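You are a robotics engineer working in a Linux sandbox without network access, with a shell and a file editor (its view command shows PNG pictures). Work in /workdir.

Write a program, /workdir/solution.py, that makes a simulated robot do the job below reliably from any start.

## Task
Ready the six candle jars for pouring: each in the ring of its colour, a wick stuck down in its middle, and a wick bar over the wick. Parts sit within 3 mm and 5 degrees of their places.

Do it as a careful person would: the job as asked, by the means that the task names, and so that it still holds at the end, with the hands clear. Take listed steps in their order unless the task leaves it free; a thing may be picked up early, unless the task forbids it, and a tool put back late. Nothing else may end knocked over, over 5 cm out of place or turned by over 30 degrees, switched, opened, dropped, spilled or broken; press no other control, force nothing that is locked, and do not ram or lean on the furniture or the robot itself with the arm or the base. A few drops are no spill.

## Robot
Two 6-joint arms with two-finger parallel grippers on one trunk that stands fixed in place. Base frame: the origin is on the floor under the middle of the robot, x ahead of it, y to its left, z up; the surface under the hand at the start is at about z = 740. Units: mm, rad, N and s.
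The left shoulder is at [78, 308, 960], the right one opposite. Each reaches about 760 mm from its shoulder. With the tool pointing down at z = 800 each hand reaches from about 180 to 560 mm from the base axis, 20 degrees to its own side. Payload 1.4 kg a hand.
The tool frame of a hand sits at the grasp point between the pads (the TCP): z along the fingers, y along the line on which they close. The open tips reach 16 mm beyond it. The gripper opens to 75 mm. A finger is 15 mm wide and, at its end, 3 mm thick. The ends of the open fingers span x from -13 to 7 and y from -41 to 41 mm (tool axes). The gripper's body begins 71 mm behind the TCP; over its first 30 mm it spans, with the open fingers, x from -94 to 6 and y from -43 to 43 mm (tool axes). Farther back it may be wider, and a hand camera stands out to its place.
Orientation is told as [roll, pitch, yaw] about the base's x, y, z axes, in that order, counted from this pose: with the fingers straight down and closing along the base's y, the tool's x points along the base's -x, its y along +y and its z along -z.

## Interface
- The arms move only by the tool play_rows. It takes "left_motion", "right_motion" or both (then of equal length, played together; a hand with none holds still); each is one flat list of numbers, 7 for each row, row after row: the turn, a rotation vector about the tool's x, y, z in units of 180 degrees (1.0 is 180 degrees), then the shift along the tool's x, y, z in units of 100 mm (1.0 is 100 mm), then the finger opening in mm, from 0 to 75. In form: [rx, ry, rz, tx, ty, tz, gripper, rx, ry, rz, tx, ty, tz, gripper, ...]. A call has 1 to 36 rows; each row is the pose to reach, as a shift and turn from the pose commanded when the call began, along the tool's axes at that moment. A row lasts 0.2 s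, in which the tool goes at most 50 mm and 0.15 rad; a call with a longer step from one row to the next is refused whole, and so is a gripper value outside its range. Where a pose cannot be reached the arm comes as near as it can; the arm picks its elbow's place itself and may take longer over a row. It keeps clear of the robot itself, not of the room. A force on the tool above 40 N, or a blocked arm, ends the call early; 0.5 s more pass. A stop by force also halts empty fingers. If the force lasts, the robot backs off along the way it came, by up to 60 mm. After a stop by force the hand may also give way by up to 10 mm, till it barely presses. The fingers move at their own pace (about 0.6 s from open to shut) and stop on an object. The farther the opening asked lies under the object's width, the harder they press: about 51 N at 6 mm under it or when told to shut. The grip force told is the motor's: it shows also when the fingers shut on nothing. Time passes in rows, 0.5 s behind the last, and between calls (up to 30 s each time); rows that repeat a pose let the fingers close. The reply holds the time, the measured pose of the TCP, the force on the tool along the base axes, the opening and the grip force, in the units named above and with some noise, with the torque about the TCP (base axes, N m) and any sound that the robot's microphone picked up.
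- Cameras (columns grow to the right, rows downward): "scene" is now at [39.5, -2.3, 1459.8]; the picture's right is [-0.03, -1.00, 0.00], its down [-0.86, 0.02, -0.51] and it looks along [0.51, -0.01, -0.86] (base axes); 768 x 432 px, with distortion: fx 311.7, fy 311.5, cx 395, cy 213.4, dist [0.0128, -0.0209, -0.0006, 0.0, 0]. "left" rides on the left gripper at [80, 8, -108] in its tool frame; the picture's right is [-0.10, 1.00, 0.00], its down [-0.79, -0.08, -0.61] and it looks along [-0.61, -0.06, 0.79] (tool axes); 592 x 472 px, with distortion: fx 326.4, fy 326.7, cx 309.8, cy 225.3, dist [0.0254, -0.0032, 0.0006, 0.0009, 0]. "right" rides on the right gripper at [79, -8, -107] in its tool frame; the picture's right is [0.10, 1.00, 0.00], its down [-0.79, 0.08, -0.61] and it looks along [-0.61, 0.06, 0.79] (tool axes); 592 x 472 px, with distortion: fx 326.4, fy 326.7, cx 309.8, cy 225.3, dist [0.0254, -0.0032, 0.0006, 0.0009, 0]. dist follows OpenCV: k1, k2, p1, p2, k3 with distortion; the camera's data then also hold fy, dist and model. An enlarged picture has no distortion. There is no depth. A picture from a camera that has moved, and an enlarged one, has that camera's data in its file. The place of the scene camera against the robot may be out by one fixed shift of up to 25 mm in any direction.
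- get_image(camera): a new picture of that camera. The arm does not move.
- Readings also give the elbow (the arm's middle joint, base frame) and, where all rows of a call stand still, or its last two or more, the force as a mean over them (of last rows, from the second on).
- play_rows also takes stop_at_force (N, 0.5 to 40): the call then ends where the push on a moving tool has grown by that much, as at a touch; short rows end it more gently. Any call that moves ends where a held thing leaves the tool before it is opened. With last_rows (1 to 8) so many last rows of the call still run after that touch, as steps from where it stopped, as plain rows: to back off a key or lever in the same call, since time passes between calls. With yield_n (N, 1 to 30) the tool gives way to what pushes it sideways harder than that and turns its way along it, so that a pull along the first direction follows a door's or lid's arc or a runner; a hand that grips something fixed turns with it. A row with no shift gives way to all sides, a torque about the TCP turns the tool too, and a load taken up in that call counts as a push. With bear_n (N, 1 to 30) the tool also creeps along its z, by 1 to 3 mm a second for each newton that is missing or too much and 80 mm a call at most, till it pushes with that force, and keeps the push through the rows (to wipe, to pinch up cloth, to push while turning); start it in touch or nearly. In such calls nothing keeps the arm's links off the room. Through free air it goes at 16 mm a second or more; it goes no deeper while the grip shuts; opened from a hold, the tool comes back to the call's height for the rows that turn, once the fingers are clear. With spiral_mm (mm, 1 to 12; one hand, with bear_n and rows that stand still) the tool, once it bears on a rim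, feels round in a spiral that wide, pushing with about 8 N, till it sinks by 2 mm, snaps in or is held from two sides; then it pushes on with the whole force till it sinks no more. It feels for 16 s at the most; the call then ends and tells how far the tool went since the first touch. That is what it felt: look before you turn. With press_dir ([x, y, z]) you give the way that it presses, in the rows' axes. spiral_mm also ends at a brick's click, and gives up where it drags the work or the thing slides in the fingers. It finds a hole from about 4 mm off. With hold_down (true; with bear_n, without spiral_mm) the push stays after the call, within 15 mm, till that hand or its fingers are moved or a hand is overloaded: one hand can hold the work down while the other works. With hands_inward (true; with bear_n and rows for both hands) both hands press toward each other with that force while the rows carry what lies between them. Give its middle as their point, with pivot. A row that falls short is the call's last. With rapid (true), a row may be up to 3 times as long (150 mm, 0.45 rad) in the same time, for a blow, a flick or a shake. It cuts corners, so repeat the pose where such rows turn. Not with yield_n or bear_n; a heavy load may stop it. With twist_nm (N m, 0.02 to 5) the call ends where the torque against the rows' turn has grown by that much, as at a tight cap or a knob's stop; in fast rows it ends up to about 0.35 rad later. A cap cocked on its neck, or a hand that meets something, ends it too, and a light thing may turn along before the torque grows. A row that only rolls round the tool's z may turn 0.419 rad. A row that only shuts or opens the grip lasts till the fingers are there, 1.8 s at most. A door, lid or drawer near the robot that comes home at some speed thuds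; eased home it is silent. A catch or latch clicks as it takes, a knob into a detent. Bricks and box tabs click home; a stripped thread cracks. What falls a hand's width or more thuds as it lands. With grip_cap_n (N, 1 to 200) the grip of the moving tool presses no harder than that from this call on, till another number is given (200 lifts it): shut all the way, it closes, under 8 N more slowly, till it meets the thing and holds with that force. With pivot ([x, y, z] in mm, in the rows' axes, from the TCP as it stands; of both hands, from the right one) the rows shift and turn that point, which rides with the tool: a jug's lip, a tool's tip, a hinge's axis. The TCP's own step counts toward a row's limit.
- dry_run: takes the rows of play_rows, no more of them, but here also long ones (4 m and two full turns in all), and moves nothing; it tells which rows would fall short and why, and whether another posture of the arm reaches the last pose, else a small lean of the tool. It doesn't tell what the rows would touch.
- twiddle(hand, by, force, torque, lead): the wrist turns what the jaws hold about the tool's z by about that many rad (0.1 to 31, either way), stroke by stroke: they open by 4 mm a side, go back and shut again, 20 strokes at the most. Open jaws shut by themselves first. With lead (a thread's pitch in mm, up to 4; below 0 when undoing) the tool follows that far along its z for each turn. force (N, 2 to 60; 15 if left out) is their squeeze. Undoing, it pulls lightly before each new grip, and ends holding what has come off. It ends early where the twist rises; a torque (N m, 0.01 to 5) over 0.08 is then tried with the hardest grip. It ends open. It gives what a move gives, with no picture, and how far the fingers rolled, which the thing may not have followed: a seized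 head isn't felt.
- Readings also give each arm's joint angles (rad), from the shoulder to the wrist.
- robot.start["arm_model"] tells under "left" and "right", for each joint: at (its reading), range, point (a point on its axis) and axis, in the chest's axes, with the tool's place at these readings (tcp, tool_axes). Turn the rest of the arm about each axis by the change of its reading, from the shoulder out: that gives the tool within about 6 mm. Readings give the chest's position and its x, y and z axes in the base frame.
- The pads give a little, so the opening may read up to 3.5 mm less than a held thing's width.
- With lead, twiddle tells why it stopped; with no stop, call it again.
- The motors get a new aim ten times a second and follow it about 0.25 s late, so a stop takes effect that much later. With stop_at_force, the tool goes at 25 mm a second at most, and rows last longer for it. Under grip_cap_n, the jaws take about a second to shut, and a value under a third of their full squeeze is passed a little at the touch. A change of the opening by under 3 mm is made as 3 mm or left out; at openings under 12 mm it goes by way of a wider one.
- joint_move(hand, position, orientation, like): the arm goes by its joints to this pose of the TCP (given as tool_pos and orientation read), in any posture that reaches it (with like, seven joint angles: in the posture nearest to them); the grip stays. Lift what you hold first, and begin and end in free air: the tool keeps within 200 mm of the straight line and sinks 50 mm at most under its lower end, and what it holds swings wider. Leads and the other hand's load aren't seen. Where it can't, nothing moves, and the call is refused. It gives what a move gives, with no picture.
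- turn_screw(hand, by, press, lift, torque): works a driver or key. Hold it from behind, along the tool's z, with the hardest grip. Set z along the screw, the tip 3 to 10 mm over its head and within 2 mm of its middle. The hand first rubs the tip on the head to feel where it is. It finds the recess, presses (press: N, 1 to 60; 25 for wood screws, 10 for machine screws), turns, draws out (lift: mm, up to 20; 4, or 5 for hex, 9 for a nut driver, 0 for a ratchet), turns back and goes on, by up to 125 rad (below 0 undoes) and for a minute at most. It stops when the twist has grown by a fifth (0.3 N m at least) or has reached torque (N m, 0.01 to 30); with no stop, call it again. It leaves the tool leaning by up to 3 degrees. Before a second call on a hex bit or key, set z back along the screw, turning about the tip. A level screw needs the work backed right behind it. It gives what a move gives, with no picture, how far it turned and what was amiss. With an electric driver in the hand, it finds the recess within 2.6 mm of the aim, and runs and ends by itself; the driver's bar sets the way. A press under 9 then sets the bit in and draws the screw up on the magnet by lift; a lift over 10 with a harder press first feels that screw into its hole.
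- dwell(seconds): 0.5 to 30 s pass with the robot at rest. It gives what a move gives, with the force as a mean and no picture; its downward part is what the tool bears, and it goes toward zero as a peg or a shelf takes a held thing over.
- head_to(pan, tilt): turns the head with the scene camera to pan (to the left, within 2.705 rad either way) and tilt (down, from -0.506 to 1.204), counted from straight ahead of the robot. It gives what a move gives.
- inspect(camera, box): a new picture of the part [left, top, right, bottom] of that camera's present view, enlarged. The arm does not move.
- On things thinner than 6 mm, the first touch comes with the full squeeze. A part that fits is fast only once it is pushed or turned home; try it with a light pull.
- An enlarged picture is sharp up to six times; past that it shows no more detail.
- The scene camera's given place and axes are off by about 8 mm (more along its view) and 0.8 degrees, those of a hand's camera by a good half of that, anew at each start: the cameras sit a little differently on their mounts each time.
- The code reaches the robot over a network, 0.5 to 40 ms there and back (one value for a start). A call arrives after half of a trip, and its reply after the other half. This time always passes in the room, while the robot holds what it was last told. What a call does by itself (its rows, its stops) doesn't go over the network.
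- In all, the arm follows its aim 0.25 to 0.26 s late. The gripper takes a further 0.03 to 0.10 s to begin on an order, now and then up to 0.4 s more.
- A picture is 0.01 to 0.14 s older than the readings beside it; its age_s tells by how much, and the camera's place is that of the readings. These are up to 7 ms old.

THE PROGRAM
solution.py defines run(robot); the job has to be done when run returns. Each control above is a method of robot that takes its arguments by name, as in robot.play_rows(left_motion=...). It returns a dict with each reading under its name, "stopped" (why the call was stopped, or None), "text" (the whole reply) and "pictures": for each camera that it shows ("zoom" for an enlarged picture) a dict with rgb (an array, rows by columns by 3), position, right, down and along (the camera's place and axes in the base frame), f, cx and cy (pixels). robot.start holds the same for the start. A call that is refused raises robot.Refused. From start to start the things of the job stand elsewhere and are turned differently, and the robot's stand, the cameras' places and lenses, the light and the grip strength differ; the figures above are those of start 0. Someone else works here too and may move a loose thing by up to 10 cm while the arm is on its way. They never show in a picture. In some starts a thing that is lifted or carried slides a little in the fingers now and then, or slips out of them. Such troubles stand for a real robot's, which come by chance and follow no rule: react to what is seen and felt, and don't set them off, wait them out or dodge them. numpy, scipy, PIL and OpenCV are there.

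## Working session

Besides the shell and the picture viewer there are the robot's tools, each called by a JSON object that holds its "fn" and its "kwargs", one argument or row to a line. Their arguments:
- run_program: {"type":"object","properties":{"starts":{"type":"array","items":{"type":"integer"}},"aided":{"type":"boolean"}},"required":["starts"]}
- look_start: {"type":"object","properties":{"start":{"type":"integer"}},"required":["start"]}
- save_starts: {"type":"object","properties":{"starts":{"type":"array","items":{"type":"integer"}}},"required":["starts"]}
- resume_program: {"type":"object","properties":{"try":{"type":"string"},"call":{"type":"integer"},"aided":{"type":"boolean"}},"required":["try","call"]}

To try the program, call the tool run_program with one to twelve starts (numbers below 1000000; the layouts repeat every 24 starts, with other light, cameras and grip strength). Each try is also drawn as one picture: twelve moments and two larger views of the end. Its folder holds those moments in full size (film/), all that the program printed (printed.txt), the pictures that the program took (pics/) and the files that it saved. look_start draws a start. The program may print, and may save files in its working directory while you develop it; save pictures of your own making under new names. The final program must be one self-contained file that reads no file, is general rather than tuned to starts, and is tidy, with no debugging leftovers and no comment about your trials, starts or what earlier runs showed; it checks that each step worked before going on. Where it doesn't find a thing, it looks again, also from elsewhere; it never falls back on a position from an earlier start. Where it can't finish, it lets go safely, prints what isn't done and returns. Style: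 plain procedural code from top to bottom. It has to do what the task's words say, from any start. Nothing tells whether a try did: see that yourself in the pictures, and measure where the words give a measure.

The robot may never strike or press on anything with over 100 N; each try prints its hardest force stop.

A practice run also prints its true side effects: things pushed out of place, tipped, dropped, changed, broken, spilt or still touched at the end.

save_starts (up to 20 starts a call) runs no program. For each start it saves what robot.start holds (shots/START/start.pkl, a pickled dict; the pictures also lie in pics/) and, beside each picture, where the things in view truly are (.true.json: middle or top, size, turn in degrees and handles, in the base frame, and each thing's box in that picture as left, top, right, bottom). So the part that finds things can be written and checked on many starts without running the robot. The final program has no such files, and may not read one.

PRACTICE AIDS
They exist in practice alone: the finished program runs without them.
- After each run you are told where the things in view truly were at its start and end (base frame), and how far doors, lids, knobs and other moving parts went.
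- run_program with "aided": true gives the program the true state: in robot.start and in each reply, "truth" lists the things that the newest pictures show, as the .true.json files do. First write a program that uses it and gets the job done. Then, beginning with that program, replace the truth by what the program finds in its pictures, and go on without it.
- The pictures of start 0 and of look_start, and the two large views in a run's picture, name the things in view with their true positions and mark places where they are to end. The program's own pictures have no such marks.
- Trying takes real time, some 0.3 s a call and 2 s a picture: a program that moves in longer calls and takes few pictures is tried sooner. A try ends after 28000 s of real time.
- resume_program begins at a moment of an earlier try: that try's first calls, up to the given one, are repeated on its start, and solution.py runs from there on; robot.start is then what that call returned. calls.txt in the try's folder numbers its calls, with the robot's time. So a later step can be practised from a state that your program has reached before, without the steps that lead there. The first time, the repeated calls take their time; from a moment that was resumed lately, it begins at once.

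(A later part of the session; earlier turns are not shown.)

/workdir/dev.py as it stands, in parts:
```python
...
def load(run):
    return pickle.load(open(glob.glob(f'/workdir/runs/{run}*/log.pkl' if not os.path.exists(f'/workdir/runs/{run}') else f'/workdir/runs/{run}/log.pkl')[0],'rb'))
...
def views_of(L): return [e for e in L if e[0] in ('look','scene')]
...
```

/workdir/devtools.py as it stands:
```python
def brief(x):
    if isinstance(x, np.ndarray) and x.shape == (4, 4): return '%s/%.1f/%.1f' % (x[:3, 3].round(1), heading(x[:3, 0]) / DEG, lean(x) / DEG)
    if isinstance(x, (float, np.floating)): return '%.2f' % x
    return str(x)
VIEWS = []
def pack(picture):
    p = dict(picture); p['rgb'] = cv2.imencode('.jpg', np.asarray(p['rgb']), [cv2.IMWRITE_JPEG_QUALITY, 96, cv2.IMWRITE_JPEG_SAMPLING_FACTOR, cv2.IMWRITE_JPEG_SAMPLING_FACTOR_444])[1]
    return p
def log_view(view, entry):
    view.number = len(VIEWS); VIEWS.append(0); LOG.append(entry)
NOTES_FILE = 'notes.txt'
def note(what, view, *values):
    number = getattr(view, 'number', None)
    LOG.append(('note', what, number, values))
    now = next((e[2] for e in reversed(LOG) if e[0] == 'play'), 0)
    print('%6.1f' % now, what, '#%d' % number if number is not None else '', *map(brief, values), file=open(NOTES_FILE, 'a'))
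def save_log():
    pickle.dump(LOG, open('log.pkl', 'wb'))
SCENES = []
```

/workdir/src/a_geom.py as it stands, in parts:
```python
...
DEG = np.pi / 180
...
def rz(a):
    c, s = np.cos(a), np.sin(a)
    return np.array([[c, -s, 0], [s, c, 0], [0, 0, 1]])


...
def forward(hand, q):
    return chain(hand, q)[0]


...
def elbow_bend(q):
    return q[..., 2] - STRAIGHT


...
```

View /workdir/v/a.png

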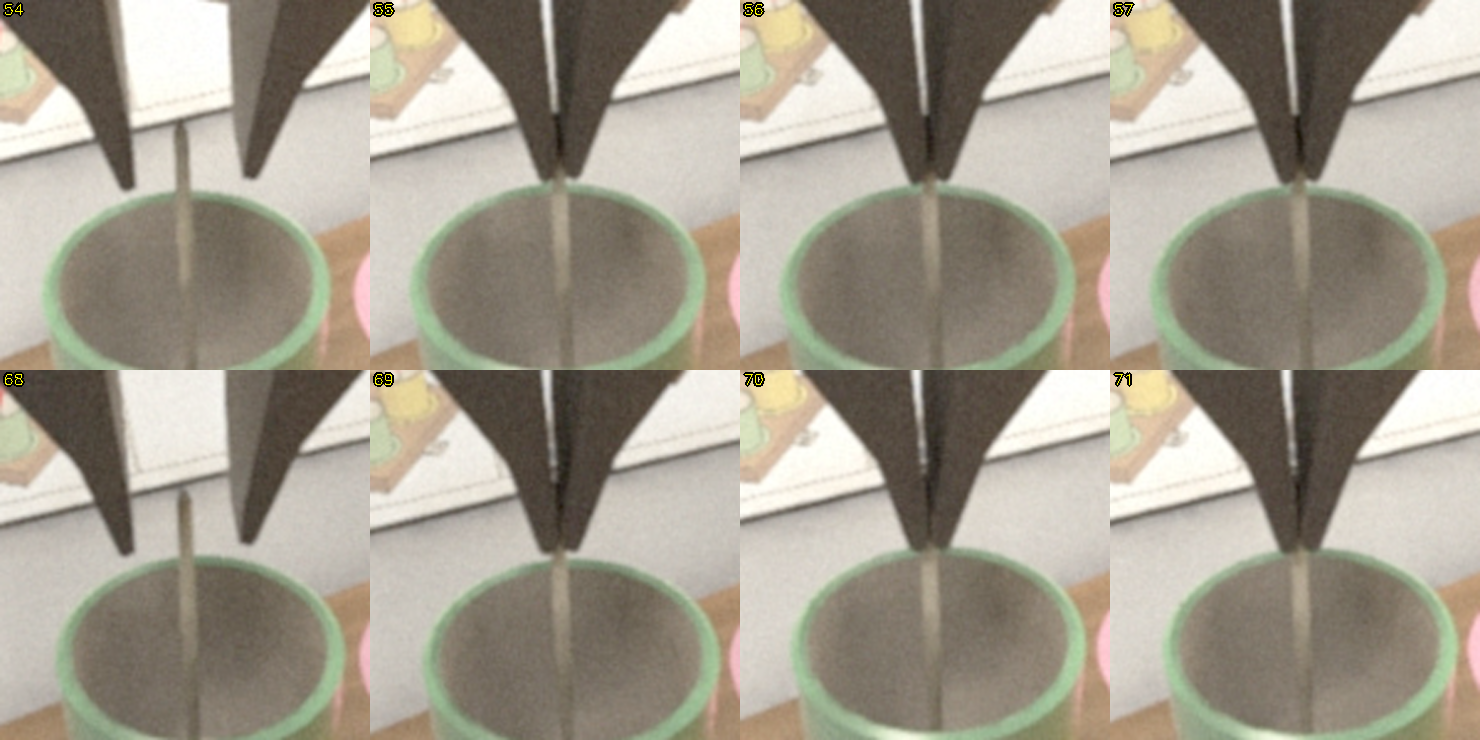

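```bash
cd /workdir && python3 - <<'EOF'
from dev import *
L=load('047_start3'); V=views_of(L)
for k,e in enumerate(L):
    if e[0]=='note' and e[1]=='PRESSED':
        P=[g for g in L[k-32:k+1] if g[0]=='play'][-13:]; p0=forward(P[-4][1],P[-4][4])[:3,3]; R=rz(P[-4][4][0])
        for g in P: print(g[2],'cmd',((g[3]-P[-4][3])*1e3).round(),'q',((g[4]-P[-4][4])*1e3).round(),((forward(g[1],g[4])[:3,3]-p0)@R).round(1),g[6],'%.0f'%(elbow_bend(g[4])/DEG))
print(P[-4][8]['text'])
EOF
```

```text
173.4 cmd [ 2. -4. -5.  7. -0. -2.] q [ 2. -4. -4. 10. -0. -2.] [-0.9  1.   2.6] 18.6 42
174.1 cmd [ 1. -5. -4.  4. -0. -2.] q [ 2. -4. -4. 10. -0. -2.] [-0.9  1.   2.5] 18.6 42
174.8 cmd [ 1. -4. -4.  3. -0. -2.] q [ 2. -4. -4. 10. -0. -2.] [-0.9  1.   2.5] 18.6 42
175.6 cmd [ 1. -4. -4.  2. -0. -2.] q [ 2. -3. -4.  9. -0. -2.] [-0.8  1.1  2.5] 18.6 42
176.3 cmd [ 1. -4. -4.  1. -0. -2.] q [ 2. -4. -4. 10. -0. -2.] [-0.8  1.1  2.6] 18.6 42
177.0 cmd [ 1. -4. -4. -1. -0. -2.] q [  0.  -2. -15.  10.   0.  -2.] [1.9 0.4 5.1] 18.6 41
177.7 cmd [ -0.  -3. -15.  20.  -0.  -2.] q [ 3. -1. -7.  9. -2. -2.] [-0.   1.2  2.4] 18.6 42
178.8 cmd [ 2. 21. -7.  9. -2. -2.] q [ 1.  1. -0. -0.  0. -0.] [ 0.   0.4 -0.4] 18.6 42
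179.6 cmd [0. 0. 0. 0. 0. 0.] q [ 0.  0. -0. -0.  0. -0.] [ 0.1  0.  -0. ] 18.6 42
180.7 cmd [0. 0. 0. 0. 0. 0.] q [0. 0. 0. 0. 0. 0.] [0. 0. 0.] 1.5 42
184.3 cmd [-1. 66. 41. 58.  8. -3.] q [ 1.  7. -2.  3.  1. -2.] [-0.8  0.6 -3. ] 1.5 42
187.9 cmd [-0. 16.  1. 20.  4. -3.] q [-0.  5. -7.  5.  1. -2.] [ 0.1  0.2 -0.7] 1.5 42
190.0 cmd [-0. 16.  1. 20.  4. -3.] q [-0.  5.  5.  3.  1. -2.] [-2.7  0.2 -4.3] 18.4 42
287.8 cmd [ 973.   81.  198. -697.  297.  213.] q [ 976.   72.  197. -694.  294.  210.] [  6.6  -5.9 -33.5] 16.5 52
289.6 cmd [ 971.  -27.   86. -504.  298.  216.] q [ 975.   -6.  104. -516.  294.  210.] [ 6.8 -6.9 24.3] 16.5 46
295.7 cmd [  128. -1351.   630.   619.    39.   -18.] q [  127. -1340.   620.   611.    50.   -14.] [-112.1 -520.3  272.6] 16.5 76
300.8 cmd [ -8.  -7. -86.  89.   3.  30.] q [ -6. -21. -69.  93.  14.  27.] [-2.8 -1.9 27.1] 18.1 37
302.4 cmd [-7.  0. 14. -0.  2. 16.] q [-4. -9.  5. 12.  7. 18.] [-3.2 -1.9  2.3] 18.1 41
304.6 cmd [ -4.  -9.  -1.  -3. -10.  -9.] q [-3. -9.  8. -3. -3. -5.] [-0.5 -1.8  2.2] 18.1 41
305.4 cmd [ -3. -10.   3.  -0.  -3.   5.] q [ -0. -10.   9.  -3.  -2.   2.] [-0.5 -0.5  2.5] 18.1 41
306.5 cmd [-0. 13.  3. -1. -2.  2.] q [-0.  1.  5. -2. -0.  0.] [-0.9 -0.1 -2.1] 18.1 41
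307.2 cmd [0. 0. 0. 0. 0. 0.] q [ 0.  1.  6. -4. -2. -0.] [-0.7 -0.1 -2. ] 18.1 41
308.1 cmd [0. 0. 0. 0. 0. 0.] q [0. 0. 0. 0. 0. 0.] [0. 0. 0.] 1.2 40
311.8 cmd [ 0. 66. 35. 59.  9. -3.] q [-1.  2.  9. -1.  2.  0.] [-2.4 -0.2 -3.6] 1.2 41
315.5 cmd [-1. 10.  9. 16.  5. -1.] q [-1.  4. -3.  8.  2.  0.] [-1.6 -0.3 -1.6] 1.2 40
317.8 cmd [-1. 10.  9. 16.  5. -1.] q [-2.  7. -7. 21.  2.  0.] [-3.8 -0.6 -2.5] 18.1 40
time_s: 308.1
left_tool_pos: [564.4, 87.2, 851.5]
left_orientation: [-0.051, -0.429, -0.365]
left_wrist_force: [-2.0, 0.9, 0.5]
left_mean force: [-3.95, 1.13, -0.29]
left_wrist_torque: [-0.02, 0.0, 0.02]
left_width: 1.2
left_grasp_force: 56.3
left_joint angles: [0.386, 0.958, 0.0, 0.946, 0.806, 1.529, 0.017]
left_elbow: [279.0, 211.0, 1111.8]
right_tool_pos: [265.3, -352.5, 1124.1]
right_orientation: [0.007, -0.539, -0.253]
right_wrist_force: [-0.5, 0.4, 0.1]
right_mean force: [-0.03, 0.16, 0.2]
right_wrist_torque: [0.0, 0.0, 0.01]
right_width: 16.5
right_grasp_force: 0.1
right_joint angles: [-0.258, -0.38, 0.0, 1.566, 1.417, 1.56, -0.005]
right_elbow: [-16.0, -280.0, 1205.0]
left joints allow a turn about the tool's z of: [2.094, -2.094]
chest position: [-0.0, 0.1, 960.0]
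chest axes: [[1.0, 0.0, 0.0], [0.0, 1.0, 0.0], [0.0, 0.0, 1.0]]
head pan, tilt: [0.0, 0.979]
```

```bash
cd /workdir && wc -l src/*.py && cat src/h_job.py
```

```text
  168 src/a_geom.py
  166 src/b_shapes.py
  172 src/c_vision.py
  293 src/d_arm.py
  401 src/e_scene.py
  276 src/f_plan.py
  338 src/g_hands.py
  149 src/h_job.py
 1963 total
# ---------------------------------------------------------------- the job

MOST_ROUNDS = 70
MOST_SEARCHES = 3


def set_up(scene):
    """Gets the arms out of the way, finds the board, and calibrates both arms against it."""
    for arm in scene.arms:
        synchronise(arm)
        follow(arm, [[parked(arm)]])
    find_board(scene)
    scene.poster = find_poster(scene)
    for arm in scene.arms:
        calibrate_arm(arm, scene.board)


def report(trouble):
    print("Setback: %s." % trouble)
    note("SETBACK", None, str(trouble))  # DEV


def back_off(scene, move):
    """After a setback: sets down what the hand still holds, or else just clears away."""
    arm, thing = move.pick.arm, move.thing
    try:
        if arm.hold is not None and holds(arm, thing.kind):
            rise(arm, max(5.0, BOARD_TOP + WICK_HEIGHT + 8 - held_pose(arm)[2, 3]))
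            spot = cheapest(there.get(move.pick.hold) for there in ways_to_leave(scene, thing))
            set_down(scene, thing, spot or move.pick)
            return
    except Trouble as trouble:
        report(trouble)
    let_go(arm, arm.width + 14, 45.0)


def make_move(scene, move):
    note("MOVE", None, move.thing.kind, move.thing.pose, move.ring, move.pick.arm.hand, move.cost, move.pick.tool, move.place and move.place.tool)  # DEV
    thing, stance = move.thing, move.pick
    threaded = thing.kind == "bar" and thing.ring is not None and thing.ring == move.ring
    try:
        if move.place is None:
            scene.setbacks.append(stance.tool)
            (pinch if stance.pull is None else drag)(scene, thing, stance)
            return
        take(scene, thing, stance)
        if not threaded:
            rise(stance.arm, stance.lift)
            check_grip(stance.arm, thing.kind)
        stance = move.place
        if move.ring is None:
            set_down(scene, thing, stance)
        else:
            place(scene, thing, stance, move.ring, threaded)
    except Trouble as trouble:
        report(trouble)
        scene.setbacks.append(stance.tool)
        back_off(scene, move)


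def look_at_seat(scene, thing):
    """Checks a seated part that is in doubt with a hand's camera, each time from another side."""
    top = stack(scene, thing.ring)[-1]
    stance = cheapest(all_stances(scene, top.kind, top.pose, "place", top).values())
    note("DOUBT", None, thing.kind, thing.ring)  # DEV
    if stance is None:
        thing.good = False
        return
    scene.setbacks.append(stance.tool)
    check_seat(scene, hover_over(scene, stance), thing)


def hand_views(scene, arm):
    """Views of the table from a hand."""
    for yaw, reach in ((35, 250), (35, 430), (0, 430), (0, 250), (-40, 250), (-40, 430)):
        R = rz(SIDE[arm.hand] * yaw * DEG)
        tool = pose(shoulder(arm.hand) + R @ [reach, 0, -50], R @ tool_axes(0, 5 * DEG))
        if stance_cost(arm, tool, 0, [arm.grip], obstacles(scene)) < np.inf:
            travel(scene, arm, joints_for(arm, tool))
            yield look(arm)


def search_for(scene, kind):
    """Looks for missing parts from elsewhere: in other parts of the scene camera's view, then with the hands."""
    scene.tries[kind] += 1
    scene.misses += [thing.pose for thing in of_kind(scene, kind)
                     if thing.ring is None and not misses_at(scene, thing.pose) and not ways_to_take(scene, thing)]
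    for x, y in product((300, 720), (520, 0, -520)):
        if is_short(scene, kind):
            view = zoom_on_table(scene, x, y, (220, 280))
            note("SEARCH", view, kind)  # DEV
            add_confirmed(scene, finds(scene, [(view, candidates(scene, view, kind))], kind))
    for arm in scene.arms:
        for view in hand_views(scene, arm) if is_short(scene, kind) else ():
            note("SEARCH", view, kind)  # DEV
            add_loose(scene, finds(scene, [(view, candidates(scene, view, kind))], kind))
            if not is_short(scene, kind):
                break
        park(scene, arm)


def choose_move(scene):
    """Jars come first, then wicks, then bars."""
    for kind in KINDS:
        move = next_move(scene, kind)
        if move is None and open_rings(scene, kind) and scene.tries[kind] < MOST_SEARCHES:
            search_for(scene, kind)
            move = next_move(scene, kind)
        if move:
            return move
    return None


def one_round(scene):
    """Looks the table over and does the next thing; tells whether there was anything to do."""
    for arm in scene.arms:
        park(scene, arm)
    survey(scene)
    note("SURVEY", None, [sum(t.ring is None for t in of_kind(scene, k)) for k in KINDS], "%.0f s" % time.process_time())  # DEV
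    LOG.append(("things", pickle.dumps([scene.things, scene.board, scene.cards, scene.poster, [a.calibration for a in scene.arms]])))  # DEV
    doubtful = [thing for ring in range(len(RINGS)) for thing in stack(scene, ring) if thing.good is None]
    if doubtful:
        look_at_seat(scene, doubtful[0])
        return True
    move = choose_move(scene)
    if move:
        make_move(scene, move)
    return move is not None


def run(robot):
    scene = SimpleNamespace(robot=robot, arms=[make_arm(robot, hand) for hand in SIDE], things=[], cards=[],
                            setbacks=[], misses=[], tries=Counter())
    SCENES.append(scene)  # DEV
    try:
        set_up(scene)
    except Trouble as trouble:
        print("Nothing is done: %s." % trouble)
        return
    for _ in range(MOST_ROUNDS):
        try:
            if not one_round(scene):
                break
        except Trouble as trouble:
            report(trouble)
    for kind in KINDS:
        for ring in range(len(RINGS)):
            if not is_done(scene, kind, ring):
                print("Not done: the %s of ring %d." % (kind, ring + 1))
```

```bash
cd /workdir && cat src/g_hands.py
```

```text
# ---------------------------------------------------------------- picking up and setting down
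# While a part is held, arm.hold is its pose in the tool's axes.

WEIGHT = {"jar": 1.0, "wick": 0.0, "bar": 0.1}
DRAG_PRESS = 3.5
PRESS, PRESS_TRIES, DRIFT_ALLOWED = (8.0, 3.5), 4, 0.5
MISFIT_ACCEPTED = {"jar": 0.9, "wick": 0.65, "bar": 0.65}


def travel(scene, arm, goal, load=None):
    """Takes the hand, with the thing that it holds, to a posture in free air."""
    points = apply(arm.hold, part_skin(load.kind)) if load else np.zeros((0, 3))
    follow(arm, [[q] for q in route(arm, goal, obstacles(scene, load), points)])


def park(scene, arm):
    if np.abs(arm.q - parked(arm)).max() > 0.1:
        travel(scene, arm, parked(arm))
        synchronise(arm)


def slide(arm, tool, pace=0.5, free=True):
    follow(arm, [straight(arm, tool_pose(arm), tool)], pace, free)


def rise(arm, height):
    slide(arm, shifted(tool_pose(arm), height * EZ), free=False)


def held_pose(arm):
    return tool_pose(arm) @ arm.hold


def holds(arm, kind):
    return THICKNESS[kind] - 4.5 < arm.width < THICKNESS[kind] + 3 and arm.width > 0.8


def check_grip(arm, kind):
    if not holds(arm, kind):
        raise Trouble("the fingers do not hold the %s" % kind)


def hover_over(scene, stance):
    """Takes the open hand to a stance's height above it, and gives the view from there."""
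    stance.arm.grip = stance.opening
    travel(scene, stance.arm, nearest_joints(stance.arm, shifted(stance.tool, stance.lift * EZ)))
    return look(stance.arm)


def see_again(scene, view, thing):
    """Where a view from the hand shows a thing that is about to be taken."""
    if thing.ring is not None:
        seen = see_seated(scene, view, thing.kind, thing.ring, thing.pose)
        if seen is None:
            thing.good = None
            raise Trouble("the %s is not seen at its ring" % thing.kind)
        return seen
    seen = recognise(scene, view, thing.kind, thing.pose, 0.12, 0.7)
    note("pick", view, thing.kind, thing.pose, seen and seen.pose, seen and seen.support)  # DEV
    if seen is None:
        scene.misses.append(thing.pose)
        raise Trouble("the %s is not where it was" % thing.kind)
    return seen.pose


def reach_for(scene, thing, stance):
    """Brings the open fingers round a thing, and moves the stance to where the thing is found."""
    arm, kind = stance.arm, thing.kind
    seen = see_again(scene, hover_over(scene, stance), thing)
    change, thing.pose = upright(seen) @ inv(upright(thing.pose)), seen
    stance.tool, stance.part = change @ stance.tool, change @ stance.part
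    slide(arm, shifted(stance.tool, 7 * EZ))
    aim(arm, TCP, stance.tool[:3, 3], 1.0)
    sink(arm, TCP, stance.tool[2, 3])
    miss = tool_pose(arm)[:3, 3] - stance.tool[:3, 3]
    note("reached", None, miss)  # DEV
    if miss[2] > 3:
        sink(arm, TCP, stance.tool[2, 3])
    if tool_pose(arm)[2, 3] > stance.tool[2, 3] + 5:
        raise Trouble("the fingers do not get down to the %s" % kind)


def take(scene, thing, stance):
    """Grips a thing. The pads centre it and turn it their way, but leave its swing between them as it is."""
    arm = stance.arm
    reach_for(scene, thing, stance)
    set_grip(arm, 0)
    check_grip(arm, thing.kind)
    planned = inv(stance.tool) @ stance.part
    arm.hold = nudged(planned, step_to(planned, inv(tool_pose(arm)) @ stance.part) * [1, 0, 1, 0, 1, 0])
    note("grip", None, thing.kind, arm.hold[:3, 3], arm.width)  # DEV
    arm.load = WEIGHT[thing.kind]
    for other in stack(scene, thing.ring) if thing.ring is not None else ():
        other.stuck = False
    thing.ring = thing.good = None


def pinch(scene, thing, stance):
    """Closes the fingers on a bar and opens them again, which turns it their way."""
    reach_for(scene, thing, stance)
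    set_grip(stance.arm, 0)
    note("pinch", None, stance.arm.width)  # DEV
    thing.pose = stance.part
    let_go(stance.arm, stance.arm.width + 15, stance.lift)


def drag(scene, thing, stance):
    """Presses a fingertip lightly on a bar and pulls it along."""
    arm = stance.arm
    reach_for(scene, thing, stance)
    start, arm.load = tool_pose(arm), -DRAG_PRESS
    slide(arm, start, 0.25, False)
    slide(arm, shifted(start, stance.pull), 0.2, False)
    note("dragged", None, tool_pose(arm)[:3, 3] - start[:3, 3], arm.force)  # DEV
    thing.pose, arm.load = stance.part, 0.0
    rise(arm, stance.lift)


def let_go(arm, opening, lift):
    set_grip(arm, min(opening, OPEN))
    arm.hold, arm.load = None, 0.0
    rise(arm, lift)


def see_load(arm, kind, insist=True, inside=None):
    """Takes a picture and corrects the hold by it; the part may have slid and swung between the pads."""
    check_grip(arm, kind)
    view = look(arm)
    T, hidden = view.tool @ arm.hold, inside and jar_wall(view, inside.pose)
    swing = np.r_[np.cross(view.tool[:3, 1], view.tool[:3, :3] @ arm.hold[:3, 3]), view.tool[:3, 1]]
    fits = []
    for slip, sway in ((0.2, 0.2),) if inside else ((2.5, 1.5), (6.0, 6.0)):
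        spread = np.c_[leeway((slip, 1.2, slip), (0.7 * DEG, 0, 0.7 * DEG), view.tool[:3, :3]), swing * sway * DEG]
        fits.append(fit(view, kind, T, spread, hidden))
        note("held", view, kind, T, fits[-1].pose, fits[-1].support, fits[-1].count)  # DEV
    seen = fits[-1] if fits[-1].support > fits[0].support + 0.07 else fits[0]
    if seen.support > 0.45:
        arm.hold = inv(view.tool) @ seen.pose
    elif insist:
        raise Trouble("the %s is not seen in the hand" % kind)
    view.masked |= cover(view, [apply(view.tool @ arm.hold, piece) for piece in PIECES[kind]])
    return view


def goal_for(scene, view, kind, ring):
    goal = see_goal(scene, view, kind, ring)
    if goal is None:
        raise Trouble("the jar is not seen in its ring")
    return goal[:3, 3]


def bring(arm, stance, place, pace=0.5):
    """Takes the held part straight to a place, turned as planned."""
    slide(arm, pose(place, stance.part[:3, :3]) @ inv(arm.hold), pace)


def carry_over(scene, thing, stance, aside=0.0):
    part = shifted(stance.part, stance.lift * EZ + aside)
    travel(scene, stance.arm, nearest_joints(stance.arm, part @ inv(stance.arm.hold)), thing)


def lower(arm, goal, depth, tolerance):
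    """Lowers the held part's foot through goal and on by depth, and gives how far above goal it ends."""
    foot = arm.hold[:3, 3]
    miss = aim(arm, foot, goal, tolerance)
    note("aimed", None, miss, held_pose(arm)[:3, 3] - goal)  # DEV
    sink(arm, foot, goal[2] - depth)
    note("sunk", None, held_pose(arm)[:3, 3] - goal, lean(held_pose(arm)) / DEG)  # DEV
    return held_pose(arm)[2, 3] - goal[2]


def set_down(scene, thing, stance):
    """Sets the held thing down on the table or the card."""
    arm = stance.arm
    carry_over(scene, thing, stance)
    bring(arm, stance, stance.part[:3, 3] + 8 * EZ)
    lower(arm, stance.part[:3, 3], 1.5, 2.0)
    thing.pose = stance.part
    let_go(arm, RELEASE_OPENING[thing.kind], stance.lift)


def place_jar(scene, stance, ring, aside):
    arm = stance.arm
    goal = goal_for(scene, see_load(arm, "jar"), "jar", ring)
    for _ in range(3):
        bring(arm, stance, goal + (POCKET_DEPTH + 8) * EZ)
        goal = goal_for(scene, see_load(arm, "jar"), "jar", ring) + aside
        lower(arm, goal + (POCKET_DEPTH - 2) * EZ, 2.0, 0.6)
        glide(arm, arm.hold[:3, 3], goal - 1.5 * EZ)
        note("down", None, held_pose(arm)[:3, 3] - goal, lean(held_pose(arm)) / DEG)  # DEV
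        if held_pose(arm)[2, 3] < goal[2] + POCKET_DEPTH / 2:
            return
    raise Trouble("the jar does not go into its ring")


def place_wick(scene, stance, ring):
    arm = stance.arm
    goal = goal_for(scene, see_load(arm, "wick"), "wick", ring)
    bring(arm, stance, goal + 8 * EZ)
    goal = goal_for(scene, see_load(arm, "wick", False, seated(scene, "jar", ring)), "wick", ring)
    lower(arm, goal, 1.0, 0.5)
    for _ in range(3):
        if np.linalg.norm(held_pose(arm)[:2, 3] - goal[:2]) > 1.0:
            glide(arm, arm.hold[:3, 3], goal + 6 * EZ)
            lower(arm, goal, 1.0, 0.5)
    return (held_pose(arm)[:3, 3] - goal) * [1, 1, 0]


def slot_offset(stance):
    """How far the middle of the slot lies beside that of the underside, for a bar that is held rolled."""
    return BAR_HEIGHT / 2 * (stance.part[:3, 2] * [1, 1, 0])


def see_wick(scene, view, ring):
    """Corrects a seated wick's place by a view from the hand, and gives what was measured."""
    seen, wick = measure(scene, view, "wick", ring), seated(scene, "wick", ring)
    if seen is None:
        wick.good = None
        raise Trouble("the wick is not seen in its jar")
    wick.pose = seen.pose
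    return seen


def thread_bar(scene, stance, ring):
    """Brings the bar's slot down over the wick's tip."""
    arm, slot = stance.arm, slot_offset(stance)
    wick = see_wick(scene, see_load(arm, "bar"), ring)
    seated(scene, "wick", ring).stuck = False
    tip = apply(wick.shown, WICK_HEIGHT * EZ)
    goal = apply(wick.goal, (SEAT_HEIGHT["bar"] - SEAT_HEIGHT["wick"]) * EZ)
    bring(arm, stance, tip - slot + 7 * EZ)
    lower(arm, tip - slot / 2, 5.0, 0.7)
    bring(arm, stance, goal - slot + 10 * EZ, 0.25)
    if held_pose(arm)[2, 3] > goal[2] + 20:
        raise Trouble("the bar does not go over the wick")


def land_bar(scene, stance, ring):
    """Sets the threaded bar on the jar's rim; held rolled, it touches with its lower edge first."""
    goal = goal_for(scene, see_load(stance.arm, "bar", False), "bar", ring)
    touch = BAR_HALF[1] * np.sin(lean(stance.part))
    lower(stance.arm, goal - slot_offset(stance) + (touch + 2.5) * EZ, 2.5, 0.6)


def check_seat(scene, view, thing):
    """Settles by a view from the hand whether a part sits well, sits amiss, or is not at its seat at all."""
    seen = measure(scene, view, thing.kind, thing.ring) or measure(scene, view, thing.kind, thing.ring, STRAY_LEEWAY)
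    thing.looks += 1
    if seen is None:
        if thing.looks >= MOST_LOOKS:
            scene.misses.append(thing.pose)
            lost = KINDS[KINDS.index(thing.kind):]
            scene.things = [other for other in scene.things if other.ring != thing.ring or other.kind not in lost]
        raise Trouble("the %s is not seen at its place" % thing.kind)
    note("CHECK", None, thing.kind, thing.ring, seen.misfit, lean(seen.pose) / DEG)  # DEV
    tries = scene.tries[thing.kind, thing.ring]
    caught = thing.kind == "jar" and lean(seen.pose) > CAUGHT and tries < 4 and len(stack(scene, thing.ring)) == 1
    accepted = np.clip(MISFIT_ACCEPTED[thing.kind] + 0.1 * (tries - 1), 0.65, 0.9)
    thing.pose, thing.good = seen.pose, seen.misfit < accepted and not caught


def place(scene, thing, stance, ring, threaded):
    """Seats the held thing and looks whether it sits well. A bar may be on its wick already."""
    arm, kind, off = stance.arm, thing.kind, 0.0
    if threaded:
        bring(arm, stance, held_pose(arm)[:3, 3] + 9 * EZ, 0.25)
    elif kind == "bar":
        carry_over(scene, thing, stance, -20 * np.sign(stance.part[0, 1]) * stance.part[:3, 1])
        thread_bar(scene, stance, ring)
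    else:
        carry_over(scene, thing, stance)
    if kind == "jar":
        place_jar(scene, stance, ring, np.clip(20 * thing.pose[:3, 2], -0.8, 0.8) * [1, 1, 0])
    elif kind == "wick":
        off = place_wick(scene, stance, ring)
    else:
        land_bar(scene, stance, ring)
    thing.pose = shifted(seat(scene, kind, ring), goal_shift(scene, kind, ring) + off)
    thing.ring, thing.good, thing.looks = ring, None, 0
    scene.tries[kind, ring] += 1
    let_go(arm, stance.opening, stance.lift)
    check_seat(scene, look(arm), thing)


def pinch_place(scene, arm, ring):
    """Where the fingertips are against a jar, by the hand's camera."""
    view = look(arm)
    jar = see_seated(scene, view, "jar", ring, seated(scene, "jar", ring).pose, STEADY_LEEWAY)
    if jar is None:
        raise Trouble("the jar is not seen in its ring")
    return apply(inv(jar), apply(view.tool, PINCH))


def press_once(scene, wick, stance):
    """Pinches a standing wick's end and presses it down; tells whether it was pressed hard and straight enough.

    The glue lets go if the wick is tilted by half a degree, so the fingers open while they still bear on it.
    """
    arm = stance.arm
    slide(arm, shifted(stance.tool, 6 * EZ))
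    goal = apply(see_wick(scene, look(arm), wick.ring).shown, PINCH_HEIGHT * EZ)
    miss = aim(arm, PINCH, goal, 0.45, 0.2 * DEG)
    sink(arm, PINCH, goal[2])
    play(arm, [arm.q + arm.bias])
    set_grip(arm, 0)
    check_grip(arm, "wick")
    start, drifts, felt = pinch_place(scene, arm, wick.ring), [], []
    roll, off = tool_pose(arm)[2, 1] / DEG, apply(tool_pose(arm), PINCH) - goal  # DEV
    foot = PINCH - PINCH_HEIGHT * tool_pose(arm)[2, :3]
    for before, force in zip((0, *PRESS), PRESS):
        bear_down(arm, foot, before, force)
        drifts.append(pinch_place(scene, arm, wick.ring) - start)
        felt.append(arm.force[2])
    held = apply(tool_pose(arm), PINCH)  # DEV
    set_grip(arm, stance.opening)
    note("PRESSED", None, wick.ring, PRESS, np.array(felt), np.array(drifts) @ upright(seated(scene, "jar", wick.ring).pose)[:3, :3].T @ rz(heading(-stance.tool[:3, 0])), roll, miss, off, apply(tool_pose(arm), PINCH) - held, np.arccos(-stance.tool[2, 2]) / DEG)  # DEV
    return felt[0] > 0.6 * PRESS[0] and np.linalg.norm(np.array(drifts)[:, :2], axis=1).max() < DRIFT_ALLOWED


def press_wick(scene, wick):
    """Sticks a seated wick down, and looks whether it and its bar still sit well."""
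    stance = press_stance(scene, wick)
    scene.tries["press", wick.ring] += 1
    if stance is None:
        raise Trouble("no hand can press the wick of ring %d" % (wick.ring + 1))
    for other in scene.arms:
        if other is not stance.arm:
            park(scene, other)
    stance.arm.grip = stance.opening
    travel(scene, stance.arm, nearest_joints(stance.arm, shifted(stance.tool, stance.lift * EZ)))
    try:
        wick.stuck = any(press_once(scene, wick, stance) for _ in range(PRESS_TRIES))
    finally:
        stance.arm.grip = stance.opening
        slide(stance.arm, shifted(stance.tool, stance.lift * EZ))
    if not wick.stuck:
        scene.setbacks.append(stance.tool)
    check_seat(scene, look(stance.arm), wick)
```

```bash
cd /workdir && cat src/d_arm.py
```

```text
# ---------------------------------------------------------------- the arms
# An arm's calibration holds, in this order: shift and turn of its base, five joint offsets,
# four joints' sag for each N m, shift and turn of its camera.

USUAL_CALIBRATION = np.r_[np.zeros(4), -0.8 * DEG, np.zeros(6), 0.4e-3, 1.0e-3, 6e-3, 23e-3, np.zeros(6)]
CALIBRATION_SCATTER = np.r_[25, 25, 8, 0.5 * DEG, 0.7 * DEG, [1.2 * DEG] * 3, [3 * DEG] * 3,
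                            0.4e-3, 0.7e-3, 4e-3, 10e-3, 4, 4, 8, [0.35 * DEG] * 3]
YAW_PLAY = 0.15 * DEG
FRICTION = np.array([4, 14, 9, 6, 7, 6]) * 1e-3  # how far a sliding joint trails its command
JITTER = np.array([3, 4, 5, 3.5, 2.3, 2.5]) * 1e-3  # how far from its mark a joint comes to rest
USUAL_BIAS = np.array([0, 1, -4, 1, 0, 0]) * 1e-3  # command less reading at which a joint bears no friction
STIFFNESS = np.array([80, 80, 80, 10, 10, 10.0])  # N m / rad
OPEN = 75.0
TCP = np.zeros(3)


class Trouble(Exception):
    """A step did not work out; the scene has to be looked at anew."""


def make_arm(robot, hand):
    arm = SimpleNamespace(robot=robot, hand=hand, calibration=USUAL_CALIBRATION.copy(), sightings=[], slack=0.0,
                          q=None, command=None, grip=OPEN, bias=None, hold=None, load=0.0)
    take_readings(arm, robot.start)
    return arm


def take_readings(arm, reply):
    """The joint angles are told coarsely; the finely told place of the tool sharpens them."""
    a, side = reply[arm.hand + "_joint angles"], SIDE[arm.hand]
    q = np.array([-side * a[0], a[1], a[3] - np.pi / 2, a[4] - np.pi / 2, side * (a[5] - np.pi / 2), side * a[6]])
    T, origins, axes = chain(arm.hand, q)
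    q += np.linalg.pinv(np.cross(axes, T[:3, 3] - origins).T) @ (reply[arm.hand + "_tool_pos"] - T[:3, 3])
    if arm.q is not None:
        arm.slack = np.clip(arm.slack + q[0] - arm.q[0], -YAW_PLAY, YAW_PLAY)
    arm.q, arm.width, arm.force = q, reply[arm.hand + "_width"], np.array(reply[arm.hand + "_wrist_force"])


def joint_errors(hand, q, calibration, slack):
    return np.r_[-slack, calibration[6:11]] + np.r_[0, calibration[11:15], 0] * gravity_torque(hand, q)


def base_error(hand, calibration):
    return nudged(pose(shoulder(hand)), calibration[:6]) @ pose(-shoulder(hand))


def true_pose(hand, q, calibration, slack):
    return base_error(hand, calibration) @ forward(hand, q + joint_errors(hand, q, calibration, slack))


def tool_pose(arm, q=None):
    """Where the tool truly is at these readings, or now."""
    return true_pose(arm.hand, arm.q if q is None else q, arm.calibration, arm.slack)


def joints_for(arm, T):
    """The readings at which the tool truly is at T."""
    q = inverse(arm.hand, inv(base_error(arm.hand, arm.calibration)) @ T)
    return q - joint_errors(arm.hand, q, arm.calibration, arm.slack) if q[2] > STRAIGHT else np.r_[q[:2], -np.pi, q[3:]]


def nearest_joints(arm, T):
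    """The readings for T or, if that lies too far out, for the first pose in reach on the way to the shoulder."""
    q = joints_for(arm, T)
    while q[2] < Q_MIN[2] + 0.08:
        T = shifted(T, 2 * unit(shoulder(arm.hand) - T[:3, 3]))
        q = joints_for(arm, T)
    return q


def lead_for(arm, q, point, force):
    """How far the soft joints must be commanded ahead for a point of the tool to push upward with a force."""
    T, origins, axes = chain(arm.hand, q)
    return force * np.cross(axes, apply(T, point) - origins)[:, 2] / 1000 / STIFFNESS


def synchronise(arm):
    """Rows count from the last command; this makes that command known by going to where the arm is."""
    arm.command, arm.bias = np.clip(arm.q, Q_MIN + [0, 0, 0.1, 0, 0, 0], Q_MAX), USUAL_BIAS.copy()
    T = forward(arm.hand, arm.command)
    angles = Rotation.from_matrix(T[:3, :3] @ DOWN).as_euler("xyz")
    try:
        take_readings(arm, arm.robot.joint_move(hand=arm.hand, position=T[:3, 3].tolist(), orientation=angles.tolist()))
    except arm.robot.Refused as refusal:
        print("The %s arm stays as it is: %s" % (arm.hand, refusal))


def play(arm, commands, **options):
    """Plays joint commands, one for each row."""
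    commands = np.clip(commands, Q_MIN - 0.02, Q_MAX + 0.02)
    for first in range(0, len(commands), 36):
        start, part, rows = inv(forward(arm.hand, arm.command)), commands[first:first + 36], []
        for q in part:
            T = start @ forward(arm.hand, q)
            rows += [*(rotvec(T[:3, :3]) / np.pi), *(T[:3, 3] / 100), arm.grip]
        try:
            reply = arm.robot.play_rows(**{arm.hand + "_motion": [float(v) for v in rows]}, **options)
        except arm.robot.Refused as refusal:
            raise Trouble("a move was refused: %s" % refusal)
        arm.command = part[-1]
        take_readings(arm, reply)
        LOG.append(("play", arm.hand, reply["time_s"], arm.command.copy(), arm.q.copy(), arm.force, arm.width, reply["stopped"], {k:v for k,v in reply.items() if k in ("text","truth")}))  # DEV
        if reply["stopped"] or "out of reach" in reply["text"]:
            synchronise(arm)
            if reply["stopped"] or np.abs(commands[-1] - arm.q).max() > 0.08:
                raise Trouble(reply["stopped"] or "the %s arm fell short" % arm.hand)


def eased(hand, path, pace):
    """Rows along a joint path that start and end softly; pace is the share of the top speed.

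    A nearly straight elbow is moved slowly, or else the arm is not where it is read to be for a while.
    """
    path = np.array(path)
    fine = np.vstack([np.linspace(a, b, 6, endpoint=False) for a, b in zip(path, path[1:])] + [path[-1:]])
    poses = [forward(hand, q) for q in fine]
    steps = np.array([step_to(a, b) for a, b in zip(poses, poses[1:])])
    cost = np.maximum(np.linalg.norm(steps[:, :3], axis=1) / 46, np.linalg.norm(steps[:, 3:], axis=1) / 0.138)
    cost = np.maximum(cost, pace * np.abs(np.diff(12 / np.maximum(elbow_bend(fine), 0.15))))
    along = np.r_[0, np.cumsum(cost + 1e-9)]
    count = int(np.ceil(along[-1] / pace + min(2, 3 * along[-1])))
    speed = np.minimum(1, np.minimum(np.arange(count) + 1, count - np.arange(count)) / 3)
    marks = np.cumsum(speed) / speed.sum() * along[-1]
    return list(np.array([np.interp(marks, along, fine[:, j]) for j in range(6)]).T)


def follow(arm, legs, pace=1.0, free=True):
    """Moves along joint paths. Moving joints are led by their friction, the others are left at ease."""
    rows, command, last, way = [], arm.command, arm.q, np.zeros(6)
    for leg in legs:
        path = [command]
        for q in leg:
            moves = np.abs(q - last) > 1.5e-3
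            way, last = np.where(moves, np.sign(q - last), way), np.where(moves, q, last)
            command = q + arm.bias + way * FRICTION + lead_for(arm, q, TCP, arm.load)
            path.append(command)
        rows += eased(arm.hand, path, pace)
    play(arm, rows)
    if free:
        arm.bias += np.abs(way) * np.clip(0.35 * (last - arm.q), -4e-3, 4e-3)


def straight(arm, A, B):
    """Joint path along the straight line between two tool poses."""
    step = step_to(A, B)
    count = int(max(np.linalg.norm(step[:3]) / 15, np.linalg.norm(step[3:]) / 0.15)) + 1
    return [nearest_joints(arm, nudged(A, step * (k + 1) / count)) for k in range(count)]


def set_grip(arm, width):
    arm.grip = float(width)
    play(arm, [arm.command] * 2)


def point_rates(arm, point):
    """How a point that rides with the tool moves for each joint's turn, one column a joint."""
    T, origins, axes = chain(arm.hand, arm.q + joint_errors(arm.hand, arm.q, arm.calibration, arm.slack))
    return base_error(arm.hand, arm.calibration)[:3, :3] @ np.cross(axes, apply(T, point) - origins).T


def aim(arm, point, goal, tolerance, level=np.inf, tries=8):
    """Sets the wrist so that a point will meet its goal when the arm sinks by its shoulder alone.

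    The line on which the fingers close is made level to within the given angle. The joints stick and
    slip, so as few as need be are moved, and each try ends a little off by chance; the first good one is kept.
    """
    joints, arc = (3, 4) if level == np.inf else (3, 4, 5), point_rates(arm, point)[:, 1]
    gauge = np.c_[np.eye(2), -arc[:2] / arc[2]] / tolerance
    for attempt in range(tries + 1):
        tool, moves = tool_pose(arm), point_rates(arm, point)
        error = np.r_[gauge @ (goal - apply(tool, point)), -tool[2, 1] / level]
        if np.abs(error).max() < 1 + 0.06 * attempt or attempt == tries:
            return np.abs(error).max()
        rates = np.vstack([gauge @ moves, (point_rates(arm, point + [0, 1, 0]) - moves)[2] / level])
        options = []
        for used in (list(some) for count in (1, 2, 3) for some in combinations(joints, count)):
            change = np.linalg.solve(rates[:, used].T @ rates[:, used] + 200 * np.eye(len(used)), rates[:, used].T @ error)
            miss = np.sum((rates[:, used] @ change - error) ** 2) + np.sum((rates[:, used] * JITTER[used]) ** 2) / 2
            options.append((miss + 200 * change @ change, used, change))
        _, used, change = min(options, key=lambda option: option[0])
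        q = arm.q.copy()
        q[used] += np.sign(change) * np.clip(np.abs(change), 3e-3, 0.08)
        follow(arm, [[q]], 0.4)


def sink(arm, point, z, free=False):
    """Lowers a point to a height by the shoulder alone, the steadiest way that the arm can move."""
    q = arm.q.copy()
    q[1] += (z - apply(tool_pose(arm), point)[2]) / point_rates(arm, point)[2, 1]
    if q[1] > arm.q[1] + 2e-3:
        follow(arm, [[q]], 0.2, free)


def glide(arm, point, goal, free=False):
    """A short straight move of a point, by shoulder and wrist."""
    q, joints = arm.q.copy(), [1, 3, 4]
    q[joints] += np.linalg.solve(point_rates(arm, point)[:, joints], goal - apply(tool_pose(arm), point))
    follow(arm, [[q]], 0.2, free)


def bear_down(arm, point, before, force):
    """Takes the push through a point that rests on something from one force to another, straight down."""
    way = np.tanh(lead_for(arm, arm.q, point, before - force) / FRICTION) * [0, 1, 1, 1, 0, 0]
    first, last = (arm.q + arm.bias + way * FRICTION + lead_for(arm, arm.q, point, -push) for push in (before, force))
    play(arm, list(np.linspace(first, last, 7)) + [last] * 3)


def parked(arm):
    """The posture in which an arm is clear of the table and out of the scene camera's view."""
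    return np.array([0.25 * SIDE[arm.hand], -0.38, 0.0, -0.15, 0, 0])


def camera_pose(arm, sighting, calibration):
    mount = sighting.mount @ nudged(pose(), calibration[15:])
    return true_pose(arm.hand, sighting.q, calibration, sighting.slack) @ mount


def look(arm):
    """A view from the hand's camera, taken once the arm has settled, with the hand itself masked."""
    take_readings(arm, arm.robot.dwell(seconds=0.5))
    reply = arm.robot.get_image(camera=arm.hand)
    picture = reply["pictures"][arm.hand]
    view = make_view(picture)
    view.sighting = SimpleNamespace(q=arm.q, slack=arm.slack, mount=inv(forward(arm.hand, arm.q)) @ view.given)
    view.camera, view.tool = camera_pose(arm, view.sighting, arm.calibration), tool_pose(arm)
    view.masked = cover(view, [apply(view.tool, piece) for piece in hand_pieces(arm.hand, arm.width)[:3]])
    log_view(view, ("look", arm.hand, pack(picture), vars(view.sighting).copy(), view.camera, view.tool, arm.width, reply.get('truth')))  # DEV
    return view


def calibrate(arm, board):
    """Fits the arm's calibration to all its sightings of the board, and gives each one's misfit."""
    def residuals(x):
        calibration = USUAL_CALIBRATION + x * CALIBRATION_SCATTER
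        seen = [s.weight @ step_to(board, camera_pose(arm, s, calibration) @ s.board) for s in arm.sightings]
        return np.concatenate(seen + [x])

    result = least_squares(residuals, (arm.calibration - USUAL_CALIBRATION) / CALIBRATION_SCATTER, max_nfev=6)
    arm.calibration = USUAL_CALIBRATION + result.x * CALIBRATION_SCATTER
    return np.sqrt(np.mean(result.fun[:6 * len(arm.sightings)].reshape(-1, 6) ** 2, axis=1))


def swivel(view, T, shift, turn):
    """The leeway of a thing in a view whose camera may be shifted and turned."""
    spread = leeway(shift, turn)
    spread[:3, 3:] = np.cross(spread[3:, 3:].T, T[:3, 3] - view.camera[:3, 3]).T
    return spread


def board_viewpoints(arm, board, count, seed):
    """Joint angles, as unlike each other as can be, from which the hand's camera sees the board."""
    rng, found = np.random.default_rng(seed), []
    for _ in range(1500):
        target = apply(board, rng.uniform(-1, 1, 3) * [25, 60, 0])
        yaw = heading(target - shoulder(arm.hand)) + rng.uniform(-85, 85) * DEG
        R = tool_axes(yaw, rng.uniform(0, 50) * DEG, rng.uniform(-12, 12) * DEG)
        T = pose(target - R @ ([80, 0, -107] + rng.uniform(220, 340) * unit(np.array([-0.3, 0, 1]))), R)
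        q = joints_for(arm, T)
        if within_limits(q, 0.12) and elbow_bend(q) > 42 * DEG and 900 < T[2, 3] and T[0, 3] < 600:
            found.append(q)
    found = np.array(found)
    scaled = (found - found.mean(0)) / found.std(0)
    chosen = [np.argmin((scaled ** 2).sum(1))]
    while len(chosen) < count:
        chosen.append(np.argmax(np.linalg.norm(scaled[:, None] - scaled[chosen], axis=2).min(1)))
    return sorted(found[chosen], key=lambda q: q[5])


def sight_board(arm, board):
    """Adds what the hand's camera sees of the board to the arm's calibration."""
    view = look(arm)
    seen = fit(view, "board", board, swivel(view, board, 8.0, (3 if len(arm.sightings) < 2 else 1.5) * DEG))
    if seen.count > 130 and seen.support > 0.75:
        scatter = np.linalg.inv(seen.information) + np.diag([0.3] * 3 + [0.05 * DEG] * 3) ** 2
        view.sighting.board = inv(view.camera) @ seen.pose
        view.sighting.weight = np.linalg.inv(np.linalg.cholesky(scatter))
        arm.sightings.append(view.sighting)
        calibrate(arm, board)


def calibrate_arm(arm, board):
    """Views the board from many sides, till enough of the sightings agree with each other."""
    for seed in (1, 2, 3):
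        for q in board_viewpoints(arm, board, 10, seed):
            follow(arm, [[q]])
            sight_board(arm, board)
        follow(arm, [[parked(arm)]])
        while arm.sightings and calibrate(arm, board).max() > 2.0:
            del arm.sightings[calibrate(arm, board).argmax()]
        note("calibrated", None, arm.hand, calibrate(arm, board))  # DEV
        if len(arm.sightings) >= 7:
            return
    raise Trouble("the %s hand's camera does not make out the board" % arm.hand)
```

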